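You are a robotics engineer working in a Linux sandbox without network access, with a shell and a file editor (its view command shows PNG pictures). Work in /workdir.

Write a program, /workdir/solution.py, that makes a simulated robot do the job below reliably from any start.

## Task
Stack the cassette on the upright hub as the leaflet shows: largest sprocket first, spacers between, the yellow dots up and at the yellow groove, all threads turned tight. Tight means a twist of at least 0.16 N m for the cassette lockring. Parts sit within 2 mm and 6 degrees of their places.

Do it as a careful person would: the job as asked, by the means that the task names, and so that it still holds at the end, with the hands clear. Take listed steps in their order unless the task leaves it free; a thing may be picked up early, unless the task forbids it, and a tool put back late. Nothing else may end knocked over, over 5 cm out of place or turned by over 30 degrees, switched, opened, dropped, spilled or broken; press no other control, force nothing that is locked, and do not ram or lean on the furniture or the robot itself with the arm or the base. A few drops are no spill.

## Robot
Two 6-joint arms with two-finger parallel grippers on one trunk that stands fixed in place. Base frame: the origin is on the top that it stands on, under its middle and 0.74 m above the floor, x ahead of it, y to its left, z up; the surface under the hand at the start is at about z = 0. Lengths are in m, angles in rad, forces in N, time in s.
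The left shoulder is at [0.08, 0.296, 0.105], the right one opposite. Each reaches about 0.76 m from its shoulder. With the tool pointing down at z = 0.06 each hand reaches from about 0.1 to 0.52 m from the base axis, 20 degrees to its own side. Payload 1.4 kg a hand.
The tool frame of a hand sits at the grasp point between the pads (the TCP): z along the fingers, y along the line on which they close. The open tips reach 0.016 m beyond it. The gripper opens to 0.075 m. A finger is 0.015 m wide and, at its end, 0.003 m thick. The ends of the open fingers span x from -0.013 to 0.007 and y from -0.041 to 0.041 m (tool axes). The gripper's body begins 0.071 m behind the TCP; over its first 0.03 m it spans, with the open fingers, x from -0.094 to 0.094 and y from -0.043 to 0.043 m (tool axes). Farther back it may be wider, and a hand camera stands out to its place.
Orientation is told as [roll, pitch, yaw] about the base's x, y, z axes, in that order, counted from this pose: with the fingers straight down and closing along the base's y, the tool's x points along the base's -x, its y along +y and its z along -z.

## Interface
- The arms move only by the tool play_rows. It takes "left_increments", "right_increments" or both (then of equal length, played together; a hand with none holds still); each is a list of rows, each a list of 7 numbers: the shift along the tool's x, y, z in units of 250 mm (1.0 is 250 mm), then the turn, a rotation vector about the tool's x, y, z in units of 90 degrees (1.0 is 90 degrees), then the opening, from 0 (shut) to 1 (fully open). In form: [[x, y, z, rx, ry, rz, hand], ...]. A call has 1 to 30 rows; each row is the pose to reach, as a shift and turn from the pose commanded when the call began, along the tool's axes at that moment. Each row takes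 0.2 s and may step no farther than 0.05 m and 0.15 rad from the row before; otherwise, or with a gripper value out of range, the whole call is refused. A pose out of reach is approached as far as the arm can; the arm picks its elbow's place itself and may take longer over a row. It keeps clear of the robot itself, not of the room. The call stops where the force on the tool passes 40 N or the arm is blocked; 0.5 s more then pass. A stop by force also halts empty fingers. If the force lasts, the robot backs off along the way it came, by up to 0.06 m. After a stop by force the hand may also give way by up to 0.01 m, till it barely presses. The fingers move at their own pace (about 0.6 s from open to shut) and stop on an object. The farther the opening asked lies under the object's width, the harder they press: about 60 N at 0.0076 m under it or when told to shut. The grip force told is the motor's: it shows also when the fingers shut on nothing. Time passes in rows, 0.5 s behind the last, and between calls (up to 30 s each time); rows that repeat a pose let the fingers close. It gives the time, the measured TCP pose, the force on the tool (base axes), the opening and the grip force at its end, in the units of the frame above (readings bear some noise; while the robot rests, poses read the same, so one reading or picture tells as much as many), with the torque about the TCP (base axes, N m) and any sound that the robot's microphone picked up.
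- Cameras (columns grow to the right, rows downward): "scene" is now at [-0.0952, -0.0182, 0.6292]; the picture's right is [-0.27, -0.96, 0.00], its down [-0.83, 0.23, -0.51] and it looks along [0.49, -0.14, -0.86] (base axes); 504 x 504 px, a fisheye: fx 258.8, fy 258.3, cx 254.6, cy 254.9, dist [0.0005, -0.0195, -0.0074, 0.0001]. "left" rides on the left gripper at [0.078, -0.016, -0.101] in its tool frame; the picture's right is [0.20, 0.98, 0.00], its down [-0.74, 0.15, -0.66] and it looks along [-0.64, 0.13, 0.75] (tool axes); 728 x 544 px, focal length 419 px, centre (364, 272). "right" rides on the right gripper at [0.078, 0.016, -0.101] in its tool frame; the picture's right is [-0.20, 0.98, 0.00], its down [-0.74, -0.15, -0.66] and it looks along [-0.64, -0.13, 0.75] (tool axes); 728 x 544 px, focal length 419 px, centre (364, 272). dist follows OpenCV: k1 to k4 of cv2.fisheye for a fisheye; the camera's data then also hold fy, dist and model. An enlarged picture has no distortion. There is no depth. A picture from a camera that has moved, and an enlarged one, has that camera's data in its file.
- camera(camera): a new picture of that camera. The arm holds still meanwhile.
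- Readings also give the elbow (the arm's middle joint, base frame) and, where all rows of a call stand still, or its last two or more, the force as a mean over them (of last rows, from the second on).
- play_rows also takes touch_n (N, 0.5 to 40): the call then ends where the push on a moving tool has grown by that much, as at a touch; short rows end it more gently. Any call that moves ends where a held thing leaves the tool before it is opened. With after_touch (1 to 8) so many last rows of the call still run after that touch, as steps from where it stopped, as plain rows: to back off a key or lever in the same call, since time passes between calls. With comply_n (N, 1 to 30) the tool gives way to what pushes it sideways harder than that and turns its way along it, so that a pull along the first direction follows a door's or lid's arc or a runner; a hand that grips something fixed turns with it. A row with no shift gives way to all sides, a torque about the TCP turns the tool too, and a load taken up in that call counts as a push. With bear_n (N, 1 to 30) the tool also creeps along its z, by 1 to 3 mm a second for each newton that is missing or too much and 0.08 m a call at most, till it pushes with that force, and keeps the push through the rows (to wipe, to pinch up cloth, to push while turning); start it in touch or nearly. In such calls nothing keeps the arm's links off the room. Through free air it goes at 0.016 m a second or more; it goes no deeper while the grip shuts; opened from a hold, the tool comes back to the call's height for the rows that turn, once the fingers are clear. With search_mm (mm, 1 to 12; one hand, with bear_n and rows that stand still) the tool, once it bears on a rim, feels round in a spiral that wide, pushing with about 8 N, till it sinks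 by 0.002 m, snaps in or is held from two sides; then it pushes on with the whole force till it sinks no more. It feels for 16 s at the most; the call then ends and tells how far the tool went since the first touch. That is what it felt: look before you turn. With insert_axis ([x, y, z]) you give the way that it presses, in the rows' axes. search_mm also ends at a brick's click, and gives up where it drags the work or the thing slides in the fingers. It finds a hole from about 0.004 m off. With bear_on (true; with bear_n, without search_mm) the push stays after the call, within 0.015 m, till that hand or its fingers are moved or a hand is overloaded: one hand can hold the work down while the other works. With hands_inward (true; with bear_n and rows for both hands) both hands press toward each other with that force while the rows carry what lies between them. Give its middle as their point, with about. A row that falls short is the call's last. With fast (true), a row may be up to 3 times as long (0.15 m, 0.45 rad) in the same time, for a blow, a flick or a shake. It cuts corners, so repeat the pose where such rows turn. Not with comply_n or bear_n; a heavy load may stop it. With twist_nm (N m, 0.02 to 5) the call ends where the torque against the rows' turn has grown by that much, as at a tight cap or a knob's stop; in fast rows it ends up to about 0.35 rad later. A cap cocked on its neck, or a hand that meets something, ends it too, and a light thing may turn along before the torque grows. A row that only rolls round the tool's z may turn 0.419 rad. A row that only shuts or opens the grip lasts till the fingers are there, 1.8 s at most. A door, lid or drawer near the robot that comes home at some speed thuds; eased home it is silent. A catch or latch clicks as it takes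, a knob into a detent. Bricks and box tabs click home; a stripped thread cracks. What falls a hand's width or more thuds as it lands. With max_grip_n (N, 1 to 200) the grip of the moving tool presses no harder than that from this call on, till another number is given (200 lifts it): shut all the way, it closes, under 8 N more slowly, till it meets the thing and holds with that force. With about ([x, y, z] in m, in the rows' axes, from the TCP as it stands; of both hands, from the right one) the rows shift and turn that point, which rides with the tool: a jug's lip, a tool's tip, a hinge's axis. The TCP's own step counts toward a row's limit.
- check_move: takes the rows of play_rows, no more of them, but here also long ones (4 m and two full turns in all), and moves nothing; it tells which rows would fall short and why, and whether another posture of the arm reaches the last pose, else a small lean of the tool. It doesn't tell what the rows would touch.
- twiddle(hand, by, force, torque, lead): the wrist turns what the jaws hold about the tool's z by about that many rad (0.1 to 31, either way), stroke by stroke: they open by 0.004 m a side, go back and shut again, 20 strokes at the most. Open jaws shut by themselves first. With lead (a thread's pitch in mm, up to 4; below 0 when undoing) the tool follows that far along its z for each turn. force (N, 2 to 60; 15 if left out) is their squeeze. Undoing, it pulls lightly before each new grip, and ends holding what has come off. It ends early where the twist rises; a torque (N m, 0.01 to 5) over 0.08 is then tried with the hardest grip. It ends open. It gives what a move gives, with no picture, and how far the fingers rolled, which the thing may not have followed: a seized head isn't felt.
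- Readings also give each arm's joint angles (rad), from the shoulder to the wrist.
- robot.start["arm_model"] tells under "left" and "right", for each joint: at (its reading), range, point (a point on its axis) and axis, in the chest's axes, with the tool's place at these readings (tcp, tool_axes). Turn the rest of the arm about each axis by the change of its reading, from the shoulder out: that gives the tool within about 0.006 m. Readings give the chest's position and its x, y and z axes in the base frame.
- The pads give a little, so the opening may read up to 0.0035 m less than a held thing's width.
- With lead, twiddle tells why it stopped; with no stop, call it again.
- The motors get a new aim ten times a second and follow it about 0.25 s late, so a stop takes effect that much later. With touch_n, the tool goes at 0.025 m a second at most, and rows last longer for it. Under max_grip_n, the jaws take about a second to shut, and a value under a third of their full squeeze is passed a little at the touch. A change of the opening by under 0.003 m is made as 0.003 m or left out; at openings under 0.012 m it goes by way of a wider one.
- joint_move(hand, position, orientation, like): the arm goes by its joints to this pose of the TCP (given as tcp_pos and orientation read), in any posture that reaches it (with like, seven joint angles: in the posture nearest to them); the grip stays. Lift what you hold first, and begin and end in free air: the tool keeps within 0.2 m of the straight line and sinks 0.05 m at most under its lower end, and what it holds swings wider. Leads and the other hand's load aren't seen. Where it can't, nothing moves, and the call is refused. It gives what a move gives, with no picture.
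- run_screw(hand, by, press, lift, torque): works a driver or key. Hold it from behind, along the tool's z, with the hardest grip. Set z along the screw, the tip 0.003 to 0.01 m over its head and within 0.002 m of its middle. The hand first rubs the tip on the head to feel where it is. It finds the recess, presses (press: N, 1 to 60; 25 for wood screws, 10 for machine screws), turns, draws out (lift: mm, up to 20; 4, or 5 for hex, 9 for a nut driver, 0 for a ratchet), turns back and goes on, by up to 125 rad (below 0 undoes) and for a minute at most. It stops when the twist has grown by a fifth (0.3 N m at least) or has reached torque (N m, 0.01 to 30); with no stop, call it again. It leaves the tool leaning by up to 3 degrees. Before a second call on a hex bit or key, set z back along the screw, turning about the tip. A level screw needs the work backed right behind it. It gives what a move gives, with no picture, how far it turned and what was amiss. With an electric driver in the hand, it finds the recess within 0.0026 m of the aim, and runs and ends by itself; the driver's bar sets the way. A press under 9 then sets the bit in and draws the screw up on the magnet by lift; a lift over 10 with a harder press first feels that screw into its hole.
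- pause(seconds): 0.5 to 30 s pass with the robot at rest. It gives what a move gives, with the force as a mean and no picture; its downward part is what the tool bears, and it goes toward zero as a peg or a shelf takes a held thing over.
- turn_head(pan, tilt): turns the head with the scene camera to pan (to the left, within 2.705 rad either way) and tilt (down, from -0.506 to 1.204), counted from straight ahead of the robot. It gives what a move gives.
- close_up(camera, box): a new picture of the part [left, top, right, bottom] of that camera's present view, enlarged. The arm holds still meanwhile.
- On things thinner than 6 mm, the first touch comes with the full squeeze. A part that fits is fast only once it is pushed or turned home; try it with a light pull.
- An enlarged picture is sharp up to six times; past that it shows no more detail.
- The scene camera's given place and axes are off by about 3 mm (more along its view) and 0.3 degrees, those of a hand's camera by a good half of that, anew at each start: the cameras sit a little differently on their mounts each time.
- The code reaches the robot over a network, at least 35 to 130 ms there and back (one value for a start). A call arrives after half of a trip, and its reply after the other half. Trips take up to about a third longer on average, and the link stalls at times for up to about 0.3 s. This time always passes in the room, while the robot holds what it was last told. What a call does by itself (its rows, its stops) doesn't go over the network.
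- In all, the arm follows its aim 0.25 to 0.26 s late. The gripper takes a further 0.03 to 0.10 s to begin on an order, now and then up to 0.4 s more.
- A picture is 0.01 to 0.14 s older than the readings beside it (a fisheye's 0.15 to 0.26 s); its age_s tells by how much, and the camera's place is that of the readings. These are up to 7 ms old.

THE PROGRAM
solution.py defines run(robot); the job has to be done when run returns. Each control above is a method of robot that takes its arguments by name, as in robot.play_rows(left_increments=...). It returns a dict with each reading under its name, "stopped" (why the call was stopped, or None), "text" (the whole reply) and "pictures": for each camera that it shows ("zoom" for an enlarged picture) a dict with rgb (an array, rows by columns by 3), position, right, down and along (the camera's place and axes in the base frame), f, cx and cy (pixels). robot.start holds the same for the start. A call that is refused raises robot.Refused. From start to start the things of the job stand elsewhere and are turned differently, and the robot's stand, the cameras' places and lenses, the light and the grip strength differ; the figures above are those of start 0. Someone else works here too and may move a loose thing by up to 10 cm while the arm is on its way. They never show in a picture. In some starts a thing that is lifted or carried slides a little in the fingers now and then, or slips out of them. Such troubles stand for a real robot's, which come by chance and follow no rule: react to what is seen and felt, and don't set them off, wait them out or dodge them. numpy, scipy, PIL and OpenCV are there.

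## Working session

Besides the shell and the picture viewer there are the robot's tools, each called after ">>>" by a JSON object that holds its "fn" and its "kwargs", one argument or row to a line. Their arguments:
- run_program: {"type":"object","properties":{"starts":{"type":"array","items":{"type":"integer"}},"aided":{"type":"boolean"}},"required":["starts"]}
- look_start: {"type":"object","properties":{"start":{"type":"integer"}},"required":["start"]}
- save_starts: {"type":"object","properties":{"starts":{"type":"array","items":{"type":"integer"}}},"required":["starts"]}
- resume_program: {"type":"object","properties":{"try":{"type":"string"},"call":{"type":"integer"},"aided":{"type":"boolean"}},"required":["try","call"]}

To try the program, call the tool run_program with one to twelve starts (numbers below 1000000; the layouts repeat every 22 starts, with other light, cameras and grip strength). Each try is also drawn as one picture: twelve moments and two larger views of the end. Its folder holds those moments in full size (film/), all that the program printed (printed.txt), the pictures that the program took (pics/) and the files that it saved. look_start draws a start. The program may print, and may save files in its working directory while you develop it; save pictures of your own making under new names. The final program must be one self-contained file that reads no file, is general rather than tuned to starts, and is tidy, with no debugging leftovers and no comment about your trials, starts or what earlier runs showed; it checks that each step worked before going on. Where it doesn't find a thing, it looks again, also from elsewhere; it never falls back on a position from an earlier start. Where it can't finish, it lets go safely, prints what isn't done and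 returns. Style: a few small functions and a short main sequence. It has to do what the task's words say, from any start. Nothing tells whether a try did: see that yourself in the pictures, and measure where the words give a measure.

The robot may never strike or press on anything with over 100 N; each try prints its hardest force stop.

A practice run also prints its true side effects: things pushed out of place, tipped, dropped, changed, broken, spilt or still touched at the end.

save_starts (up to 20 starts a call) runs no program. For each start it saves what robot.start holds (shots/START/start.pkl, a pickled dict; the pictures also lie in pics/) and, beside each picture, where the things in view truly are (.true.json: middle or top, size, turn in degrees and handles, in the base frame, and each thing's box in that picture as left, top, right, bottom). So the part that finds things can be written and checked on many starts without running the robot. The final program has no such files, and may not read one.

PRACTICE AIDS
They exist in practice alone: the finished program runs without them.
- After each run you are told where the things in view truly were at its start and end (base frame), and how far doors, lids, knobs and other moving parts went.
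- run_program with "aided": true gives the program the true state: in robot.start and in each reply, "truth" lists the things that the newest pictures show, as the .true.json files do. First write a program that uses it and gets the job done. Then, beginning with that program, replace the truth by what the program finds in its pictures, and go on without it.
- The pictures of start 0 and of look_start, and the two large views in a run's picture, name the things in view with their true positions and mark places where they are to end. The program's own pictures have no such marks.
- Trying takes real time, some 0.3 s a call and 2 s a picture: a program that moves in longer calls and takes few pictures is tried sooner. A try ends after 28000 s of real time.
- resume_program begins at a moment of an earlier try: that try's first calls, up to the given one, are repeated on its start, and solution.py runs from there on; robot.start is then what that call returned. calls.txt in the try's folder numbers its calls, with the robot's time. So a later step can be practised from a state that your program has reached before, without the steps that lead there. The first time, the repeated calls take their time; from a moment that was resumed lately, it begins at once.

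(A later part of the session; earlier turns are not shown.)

View /workdir/tmp/a.png

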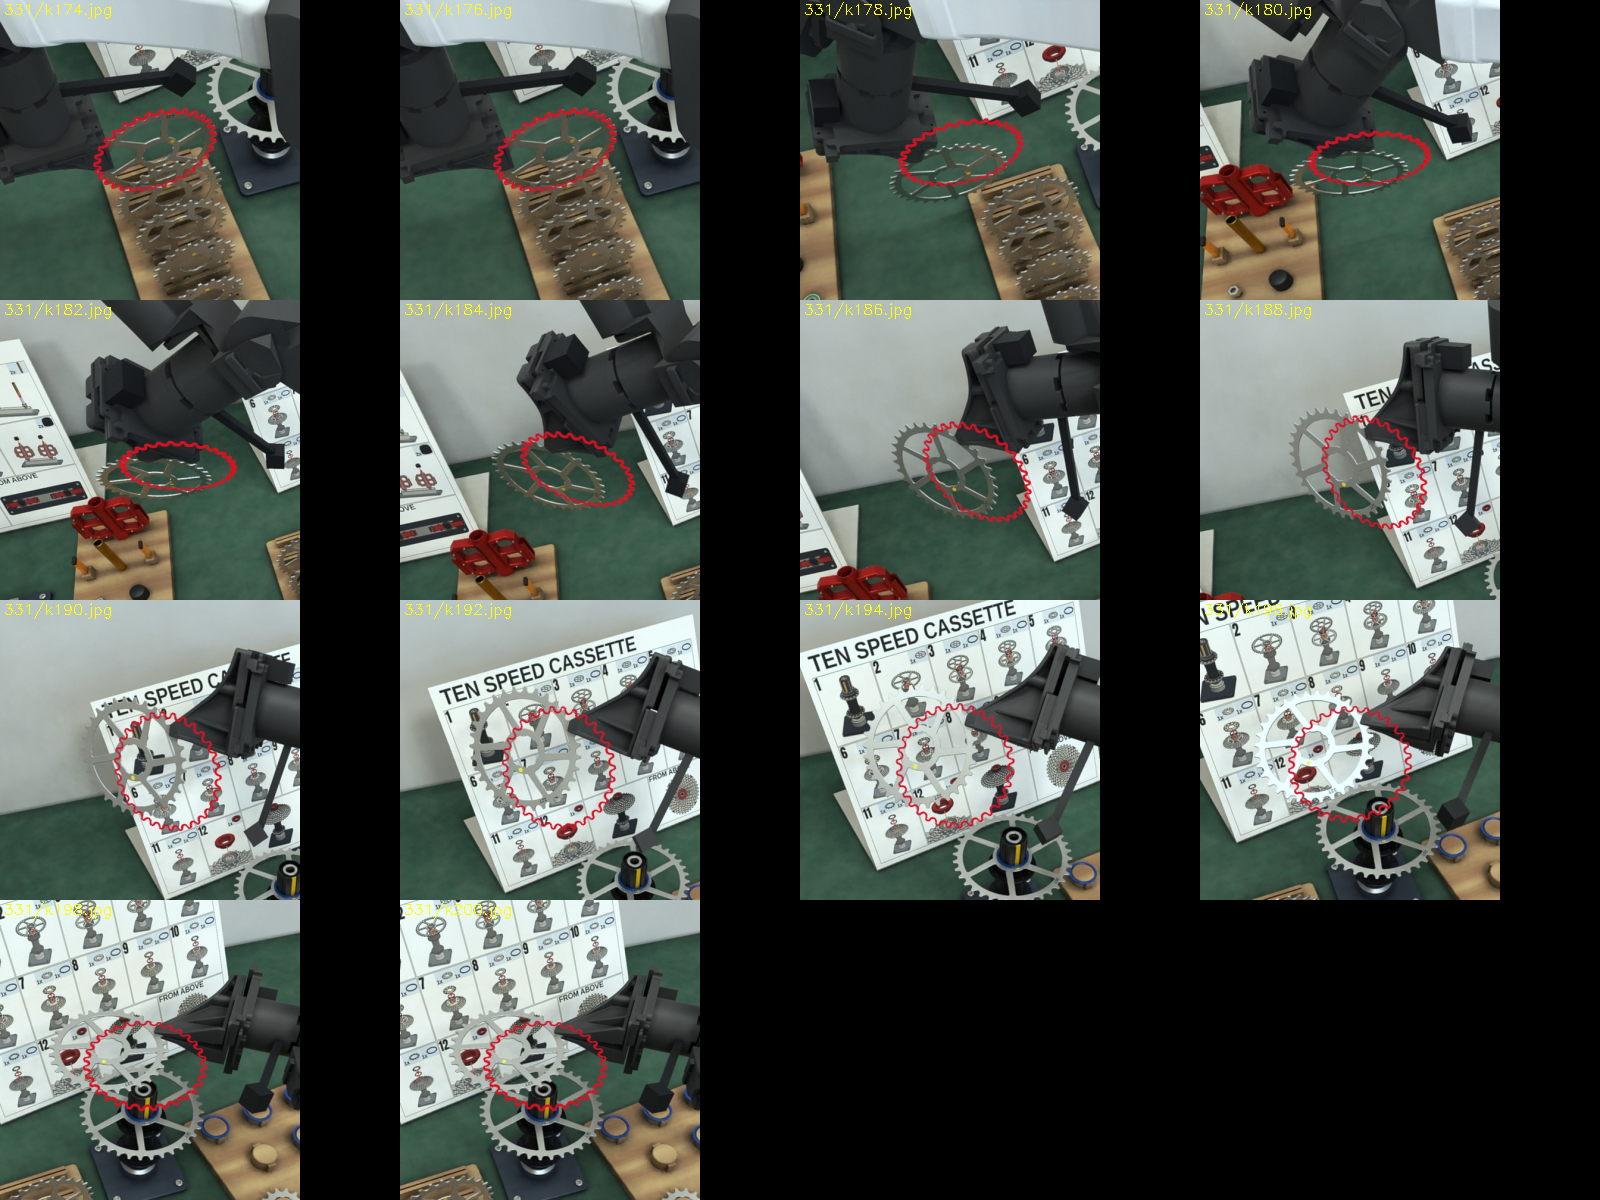

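```bash
cd /workdir && ls && wc -l src/*.py main.py
```

```text
__pycache__
build.py
dev.py
fake.py
lib0.py
lib1.py
lib2.py
lib3.py
lib4.py
main.py
models.py
pics
runs
see.py
sheet.py
shots
solution.py
src
start0
tmp
vis1.py
   169 src/a_geo.py
   268 src/b_arm.py
   148 src/c_see.py
   212 src/d_models.py
    70 src/e_survey.py
    76 src/f_bench.py
   190 src/g_plan.py
   190 src/h_rack.py
   220 src/i_hub.py
    78 src/j_loose.py
   120 src/k_job.py
  1741 main.py
  3482 total
```

```bash
cd /workdir && cat src/a_geo.py src/b_arm.py
```

```text
"""Stacks the ten-speed cassette on its hub and turns the lockring tight."""
import contextlib
import itertools

import cv2
import numpy as np
from numpy.linalg import inv, norm
from scipy import ndimage, optimize, signal
from scipy.spatial.transform import Rotation

X, Y, Z = np.eye(3)
RANDOM = np.random.default_rng(0)


class Trouble(Exception):
    """A step did not work."""


class Dropped(Exception):
    """A part has left the hand."""


def retry(times, step, recover):
    """Gives what the step gives; after a trouble it recovers and tries again."""
    for _ in range(times - 1):
        try:
            return step()
        except Trouble:
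            recover()
    return step()


# ---------------------------------------------------------------- poses (4 x 4, also in batches)

def pose(place=(0, 0, 0), axes=np.eye(3)):
    place, axes = np.asarray(place, float), np.asarray(axes)
    T = np.zeros(np.broadcast_shapes(place.shape[:-1], axes.shape[:-2]) + (4, 4))
    T[..., :3, :3], T[..., :3, 3], T[..., 3, 3] = axes, place, 1
    return T


def turn(axis, angle):
    K = np.cross(np.eye(3), axis)
    angle = np.asarray(angle, float)[..., None, None]
    return pose(axes=np.eye(3) + np.sin(angle) * K + (1 - np.cos(angle)) * K @ K)


def twist(v):
    return pose(v[..., :3], Rotation.from_rotvec(v[..., 3:]).as_matrix())


def untwist(T):
    return np.concatenate([T[..., :3, 3], Rotation.from_matrix(T[..., :3, :3]).as_rotvec()], -1)


def moved(T, by):
    return pose(by) @ T


def lifted(T, height):
    return moved(T, np.multiply.outer(height, Z))


def apply(T, points):
    return points @ np.swapaxes(T[..., :3, :3], -1, -2) + T[..., None, :3, 3]


def unit(v):
    return v / (norm(v, axis=-1, keepdims=True) + 1e-12)


def heading(T):
    return np.arctan2(T[1, 0], T[0, 0])


def level(T):
    return pose(T[:3, 3]) @ turn(Z, heading(T)) @ turn(X, np.pi * (T[2, 2] < 0))


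def wrap(angle):
    return (angle + np.pi) % (2 * np.pi) - np.pi


def grid(*values):
    return [v.ravel() for v in np.meshgrid(*values, indexing="ij")]


def line(start, end, step=0.02, angle=0.1):
    """The poses of a straight move, without its start."""
    v = untwist(inv(start) @ end)
    n = int(max(norm(v[:3]) / step, norm(v[3:]) / angle)) + 1
    return start @ twist(np.outer(np.arange(1, n + 1) / n, v))


# ---------------------------------------------------------------- kinematics of an arm

DOWN = pose(axes=np.diag([-1.0, 1, -1]))
FLANGE = pose([0.1663, 0, -0.044]) @ turn(Y, np.pi / 2)
UPPER_ARM, FOREARM, BEND = 0.264, np.hypot(0.245, 0.06), np.arctan2(0.06, 0.245)
LOW = np.array([-2.58, -1.536, 0.35, -1.476, -1.45, -2.059])
HIGH = np.array([2.58, 2.059, 3.054, 1.536, 1.45, 2.059])


def links(base, q):
    """The poses of upper arm, forearm, wrist and tool."""
    upper = pose(base) @ turn(Z, q[..., 0]) @ pose([0.02, 0, 0]) @ turn(Y, q[..., 1])
    fore = upper @ pose([0, 0, UPPER_ARM]) @ turn(Y, q[..., 2] - np.pi / 2)
    wrist = fore @ pose([0.245, 0, 0.06]) @ turn(Y, q[..., 3])
    return upper, fore, wrist, wrist @ pose([0.074, 0, 0]) @ turn(Z, q[..., 4]) @ turn(X, q[..., 5]) @ FLANGE


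def joints(base, T):
    """The joint angles for a tool pose; out of reach they lie beyond the elbow's range."""
    W = T @ inv(FLANGE)
    x, y, z = np.moveaxis(W[..., :3, 3] - base, -1, 0)
    swing = np.arctan2(y, x)
    M = turn(Z, -swing) @ W
    pitch = np.arctan2(-M[..., 2, 0], M[..., 0, 0])
    out, up = np.hypot(x, y) - 0.02 - 0.074 * np.cos(pitch), z + 0.074 * np.sin(pitch)
    elbow = np.arccos(np.clip((out**2 + up**2 - UPPER_ARM**2 - FOREARM**2) / (2 * UPPER_ARM * FOREARM), -1, 1))
    shoulder = np.arctan2(out, up) - np.arctan2(FOREARM * np.sin(elbow), UPPER_ARM + FOREARM * np.cos(elbow))
    return np.stack([swing, shoulder, elbow + BEND, pitch - shoulder - elbow - BEND + np.pi / 2,
                     np.arcsin(np.clip(M[..., 1, 0], -1, 1)), np.arctan2(-M[..., 1, 2], M[..., 1, 1])], -1)


class Solid:
    """An obstacle: a box with the given half sizes, rounded about its z by radius."""

    def __init__(self, place, half, radius=0.0):
        self.inverse, self.half, self.radius = inv(place), np.array(half), radius

    def gap(self, balls):
        d = abs(apply(self.inverse, balls[..., :3])) - self.half
        side = np.hypot(np.maximum(d[..., 0], 0), np.maximum(d[..., 1], 0)) - self.radius
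        return (np.hypot(np.maximum(side, 0), np.maximum(d[..., 2], 0)) - balls[..., 3]).min(-1)


def post(place, radius, bottom, top):
    return Solid(pose([place[0], place[1], (bottom + top) / 2]), [0, 0, (top - bottom) / 2], radius)


def carried(T, balls):
    centres = apply(T, balls[:, :3])
    return np.concatenate([centres, np.broadcast_to(balls[:, 3:], centres.shape[:-1] + (1,))], -1)


def gap_between(a, b):
    gaps = [(norm(a[..., :3] - ball[..., None, :3], axis=-1) - a[..., 3] - ball[..., 3:]).min(-1)
            for ball in np.moveaxis(b, -2, 0)]
    return np.min(gaps, 0)


# Balls (x, y, z, radius) that cover the links.
UPPER_BALLS = np.array([(0, 0, z, r) for z, r in ((0, 0.036), (0.041, 0.036), (0.1, 0.028), (0.15, 0.03), (0.21, 0.032), (0.264, 0.042))])
FORE_BALLS = np.array([(x, 0, 0.06, 0.038) for x in (0.03, 0.085, 0.14, 0.19, 0.245)])
WRIST_BALLS = np.array([(0.04, 0, 0.02, 0.042), (0.074, 0, 0.065, 0.042)])
HAND_BALLS = np.array([(-0.044, 0, z, 0.032) for z in (-0.125, -0.165)]
                      + [(x, y, -0.083, 0.026) for x in (-0.075, -0.043, -0.011) for y in (-0.026, 0.026)])


def camera_balls(side):
    return np.array([(0.085, -0.016 * side, -0.112, 0.026), (0.035, -0.008 * side, -0.113, 0.016)])


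def finger_balls(width):
    """From the roots to the two tips."""
    plate = ((-0.081, -0.063, 0.016), (-0.042, -0.055, 0.015), (-0.005, -0.055, 0.0185), (-0.028, -0.027, 0.009),
             (-0.004, -0.024, 0.009), (-0.008, -0.005, 0.007), (0.001, 0.009, 0.005))
    return np.array([(x, s * (width / 2 + r - 0.003), z, r) for x, z, r in plate for s in (1, -1)])


# ---------------------------------------------------------------- an arm

FULL_OPENING = 0.075
ROW_UNITS = np.repeat([0.25, np.pi / 2], 3)
ERROR_SPREAD = np.r_[np.radians([1, 0.4, 0.4, 1, 1, 5]), 0.01, 0.01, 0.01]
PARKED = {"left": (1.8, -0.3, 1.5, 0.5, 0, 0), "right": (-2.0, 0.2, 1.1, 0.6, 0, 0)}
WRIST_SLACK = np.array([0, 0, 0, 0.06, 0.086, 0])
TRUNK = Solid(pose(0.035 * X) @ turn(Y, -0.37), [0, 0, 0.7], 0.034)
OUT_OF_SIGHT = (-2.45, 1.0, 0.6, -1.0, 0, 0)
SHOULDER_BALLS, FINGER_BALLS = 2, len(finger_balls(0))


class Arm:
    """Takes and gives true poses: the readings are corrected by joint offsets and a shift of the base."""

    def __init__(self, robot, hand, obstacles):
        self.robot, self.hand, self.obstacles = robot, hand, obstacles
        self.side = 1 if hand == "left" else -1
        self.base = np.array([0.06, 0.3 * self.side, 0.105])
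        self.error = np.zeros(9)
        self.reply = robot.start
        self.told = self.reading
        self.opening = min(self.width, FULL_OPENING)
        self.part, self.hold, self.span, self.way_back = None, np.eye(4), 0.0, None
        self.other, self.barred = None, []
        self.picture = robot.camera(camera=hand)["pictures"][hand]
        view, model = View(self.picture), finger_model(self.width)
        fingers = view.fit(model, view.slide(model, self.reading, 0.005), [0.002, 0.002, 0.002, 0.0001, 0.0001, 0.003])
        off = (inv(self.reading) @ fingers.place)[:3, 3] if fingers.share > 0.5 else np.zeros(3)
        self.mount = pose(-off) @ inv(self.reading) @ camera_pose(self.picture)

    @property
    def reading(self):
        axes = Rotation.from_euler("xyz", self.reply[self.hand + "_orientation"]).as_matrix()
        return pose(self.reply[self.hand + "_tcp_pos"], axes) @ DOWN

    @property
    def width(self):
        return self.reply[self.hand + "_gripper_width"]

    @property
    def tool(self):
        return self.corrected(self.reading)

    @property
    def aim(self):
        return self.corrected(self.told)

    @property
    def held(self):
        """The pose of the part in the hand; hold is the tool's pose in that part's frame."""
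        return self.tool @ inv(self.hold)

    @property
    def lag(self):
        return self.aim @ inv(self.tool)

    def forward(self, q):
        return links(self.base + self.error[6:], q + self.error[:6])[-1]

    def inverse(self, T):
        return joints(self.base + self.error[6:], T) - self.error[:6]

    def corrected(self, reading):
        return self.forward(joints(self.base, reading))

    def balls(self, q, width, error):
        """The balls round upper arm, forearm with wrist, camera, and hand with fingers."""
        upper, fore, wrist, tool = links(self.base + error[6:], q + error[:6])
        return (carried(upper, UPPER_BALLS), np.concatenate([carried(fore, FORE_BALLS), carried(wrist, WRIST_BALLS)], -2),
                carried(tool, camera_balls(self.side)), carried(tool, np.r_[HAND_BALLS, finger_balls(width)]))

    def body(self):
        return np.concatenate(self.balls(self.inverse(self.tool), max(self.width, self.opening), self.error))

    def load(self, q):
        """The balls round the held part, if there is one."""
        return [carried(self.forward(q) @ inv(self.hold), self.part.balls())] if self.part else []

    def room_to_robot(self, q, width, load):
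        """The robot keeps clear of itself by its readings, so the arm's errors don't count here."""
        upper, fore, camera, grip = self.balls(q, width, 0 * self.error)
        grip = np.concatenate([grip, *load], -2)
        plate, whole = Solid(pose(self.base * (1, 1, 0)), [0.034, 0.093, 0.049]), np.concatenate([upper, fore, camera, grip], -2)
        gaps = [TRUNK.gap(whole), post(self.other.base, 0.06, 0, 0.14).gap(whole), norm(fore[:, -1, :2] - self.base[:2], axis=-1) - 0.08]
        for balls, margin in ((camera, 0.002), (grip, 0.011)):
            gaps += [plate.gap(balls) - margin, gap_between(balls, upper) - margin]
        return np.min(gaps, 0)

    def room(self, q, width=None, near=()):
        """The least distance to anything, with 0.1 rad to a joint's end counting as 0.02 m.

        The fingers may touch the obstacles that are named in near."""
        q, width = np.asarray(q), width or max(self.width, self.opening)
        play = np.minimum(q - LOW, HIGH - q)
        inside = (play + WRIST_SLACK).min(-1) > 0
        room = np.where(inside, 0.005 + np.maximum(0.15 * play, 0.05 * play).min(-1), -0.01)
        if not inside.any():
            return room
        q = q[inside]
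        load = [] if near else self.load(q)
        whole = np.concatenate([*self.balls(q, width, self.error), *load], -2)[:, SHOULDER_BALLS:]
        spare_reach = (UPPER_ARM + FOREARM) / 8 * (q[:, 2] - BEND) ** 2
        gaps = [room[inside], spare_reach, self.room_to_robot(q, width, load)]
        gaps += [0.06 * norm(q - barred, axis=-1) for barred in self.barred]
        gaps += [solid.gap(whole[:, :-FINGER_BALLS] if name in near else whole) for name, solid in self.obstacles()]
        if not near:
            other = np.concatenate([self.other.body(), *self.other.load(self.other.inverse(self.other.tool))])
            gaps.append(gap_between(whole, other) - 0.015)
        room[inside] = np.min(gaps, 0)
        return room

    def reachable(self, poses):
        """The joint angles for the poses; where the wrist can't bend that far, the tool leans outward."""
        for _ in range(6):
            q = self.inverse(poses)
            excess = np.maximum(q[:, 3] - HIGH[3] + 0.004, 0)
            poses = pose(poses[:, :3, 3]) @ twist(np.c_[0 * q[:, :3], polar(excess / 2, q[:, 0] - np.pi / 2)]) @ pose(axes=poses[:, :3, :3])
        return q

    def rows(self, poses, opening):
        steps = untwist(inv(self.told) @ poses) / ROW_UNITS
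        return {self.hand + "_increments": [[*map(float, step), float(opening / FULL_OPENING)] for step in steps]}

    def play(self, poses, opening=None, **options):
        """Moves through the poses; gives the reason if it ended early."""
        self.opening = self.opening if opening is None else opening
        poses = links(self.base, self.reachable(np.array([*line(self.aim, poses[0], 0.048, 0.145)[:-1], *poses])))[-1]
        for i in range(0, len(poses), 30):
            try:
                self.reply = self.robot.play_rows(**self.rows(poses[i:i + 30], self.opening), **options)
            except self.robot.Refused:
                return "refused"
            self.told = poses[i:i + 30][-1]
            reason = self.reply["stopped"] or "out of reach" * ("out of reach" in self.reply["text"])
            if reason:
                self.aim_anew()
                return reason
        return ""

    def aim_anew(self):
        """After a call that ended early, the commanded pose is set to the measured one."""
        self.told = self.reading
        if "now the measured" not in self.reply["text"]:
            with contextlib.suppress(self.robot.Refused):
                self.reply = self.robot.joint_move(hand=self.hand, position=self.reply[self.hand + "_tcp_pos"],
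                                                   orientation=self.reply[self.hand + "_orientation"])

    def follow(self, poses, opening=None, **options):
        reason = self.play(poses, opening, **options)
        if self.part and self.width < max(self.span - 0.005, 0.0003):
            self.part = None
            raise Dropped
        if reason:
            self.barred.append(self.inverse(self.tool))
            raise Trouble(f"the {self.hand} arm was held up")

    def move(self, T, step=0.02, opening=None, rest=0):
        self.follow([*line(self.aim, T, step)] + [T] * rest, opening)

    def grip(self, opening, **options):
        self.follow([self.aim] * 2, opening, **options)

    def take(self, part, hold, way):
        """Notes the part that the tool has taken out by that way."""
        self.part, self.hold, self.span, self.way_back = part, hold, self.width, way[::-1] @ inv(hold)

    def relax(self):
        """Aims at where the tool is, so that it stops pushing."""
        self.move(self.tool)

    def settle(self, T, across=0.001, height=0.0006):
        """Aims beyond T by what the soft joints fall short of it; since they stick and slip, that may take some tries."""
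        for _ in range(8):
            miss = untwist(inv(self.tool) @ T)
            if (abs(T - self.tool)[:3, 3] < (across, across, height)).all() and norm(miss[3:]) < 0.015:
                return
            if norm((self.tool - self.aim)[:3, 3] / (0.013, 0.013, 0.022)) > 1:
                raise Trouble(f"the {self.hand} hand touches something")
            self.move(self.aim @ twist(0.8 * miss), 0.01)

    def clear_ways(self, starts, ends, tight):
        """Which straight ways in joint space keep their distance; near the tight places less of it will do."""
        clear = np.ones(len(starts), bool)
        for parts in ((0.25, 0.5, 0.75, 1), np.arange(1, 32, 2) / 32, np.arange(1, 64, 2) / 64):
            q = starts[clear, None] + (ends - starts)[clear, None] * np.array(parts)[:, None]
            need = np.min([room - 0.003 + 0.04 * norm(q - place, axis=-1) for place, room in tight], 0)
            clear[clear] = (self.room(q) > np.minimum(0.018, need)).all(-1)
            if not clear.any():
                break
        return clear

    def route(self, start, goal):
        """Grows ways from both ends till two of them can be joined."""
        tight, trees = [(end, self.room(end)) for end in (start, goal)], ([[start]], [[goal]])
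        tried = np.zeros((0, 0), bool)
        for _ in range(40):
            tips = [np.array([way[-1] for way in tree]) for tree in trees]
            lengths = [np.array([norm(np.diff(way, axis=0), axis=1).sum() for way in tree]) for tree in trees]
            cost = np.add.outer(*lengths) + norm(tips[0][:, None] - tips[1], axis=-1)
            tried = np.pad(tried, [(0, now - before) for now, before in zip(cost.shape, tried.shape)])
            cost = np.where(tried, np.inf, cost * RANDOM.uniform(1, 1.3, cost.shape))
            i, j = np.unravel_index(np.argsort(cost, None)[:80], cost.shape)
            tried[i, j] = True
            for k in np.flatnonzero(self.clear_ways(tips[0][i], tips[1][j], tight)):
                return trees[0][i[k]] + trees[1][j[k]][::-1]
            for tree, own, far in zip(trees, tips, (goal, start)):
                parents, spread = RANDOM.integers(len(tree), size=60), RANDOM.uniform(0.1, 0.7, (60, 1))
                vias = own[parents] + RANDOM.uniform(0, 0.4, (60, 1)) * (far - own[parents])
                vias += spread * (RANDOM.normal(size=(60, 6)) - [0, 0.7, 0, 0, 0, 0])
                tree += [tree[parents[k]] + [vias[k]] for k in np.flatnonzero(self.clear_ways(own[parents], vias, tight))]
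        raise Trouble(f"the {self.hand} arm finds no free way")

    def travel(self, T, opening=None):
        """Goes to T round the obstacles."""
        self.opening = self.opening if opening is None else opening
        way = self.route(self.inverse(self.aim), self.inverse(T))
        poses = []
        for a, b in zip(way, way[1:]):
            if norm(b - a) > 1e-6:
                fine = self.forward(np.linspace(a, b, 101))
                steps = untwist(inv(fine[:-1]) @ fine[1:])
                rows = np.maximum(norm(steps[:, :3], axis=1) / 0.046, norm(steps[:, 3:], axis=1) / 0.14).max() * 100
                poses += [*self.forward(np.linspace(a, b, int(rows) + 2)[1:]), self.forward(b)]
        self.follow(poses or [T])

    def rise(self):
        """Takes the fingers straight up, leaning the hand outward so that the wrist can follow."""
        T, parts = self.aim, np.arange(1, 9) / 8
        across = turn(Z, self.inverse(T)[0])[:3, 1]
        self.follow(pose(T[:3, 3] + np.outer(parts, 0.16 * Z)) @ turn(across, -0.8 * parts) @ pose(axes=T[:3, :3]))

    def parked(self, posture=None):
        return self.inverse(self.aim)[0] * self.side > abs((posture or PARKED[self.hand])[0]) - 0.2

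    def park(self, posture=None):
        if not self.parked(posture):
            self.travel(self.forward(np.array(posture or PARKED[self.hand])))

    def look(self, point=None, size=None):
        """A picture from the hand's camera, enlarged to a square of that size round the point."""
        if point is None:
            picture = self.robot.camera(camera=self.hand)["pictures"][self.hand]
        else:
            picture = enlarge(self.robot, self.hand, self.picture, self.tool @ self.mount, point, size)
        axes = self.reading[:3, :3].T @ camera_pose(picture)[:3, :3]
        return View(picture, self.tool @ pose(self.mount[:3, 3], axes))

    def vantage(self, point, toward, distance, spread=0.2, near=None):
        """A free tool pose from which the camera sees the point between the fingers, from about the direction toward."""
        n = 6000
        away = unit(unit(toward) + RANDOM.normal(0, spread, (n, 3)))
        far = distance * RANDOM.uniform(0.85, 1.5, n)
        aside = turn(Y, RANDOM.uniform(-0.08, 0.08, n)) @ turn(X, RANDOM.uniform(-0.32, -0.18, n))
        across = unit(np.cross(away, RANDOM.normal(size=(n, 3))))
        cameras = pose(point + away * far[:, None], np.stack([across, np.cross(across, away), -away], -1)) @ aside
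        tools = cameras @ inv(self.mount)
        q = self.inverse(tools)
        room = self.room(q)
        near = self.inverse(self.aim if near is None else near)
        cost = norm(away - unit(toward), axis=1) + 0.5 * far / distance + 0.15 * norm(q - near, axis=1)
        sight = np.r_[point, 0] + np.c_[away * far[:, None], np.zeros(n)][:, None] * np.linspace(0.15, 1, 8)[:, None]
        cost += 40 * np.maximum(0.04 - room, 0) + 30 * np.maximum(0.05 - gap_between(sight, self.other.body()[:-FINGER_BALLS]), 0)
        if room[cost.argmin()] < 0.015:
            raise Trouble(f"the {self.hand} camera can't get there")
        return tools[cost.argmin()]
```

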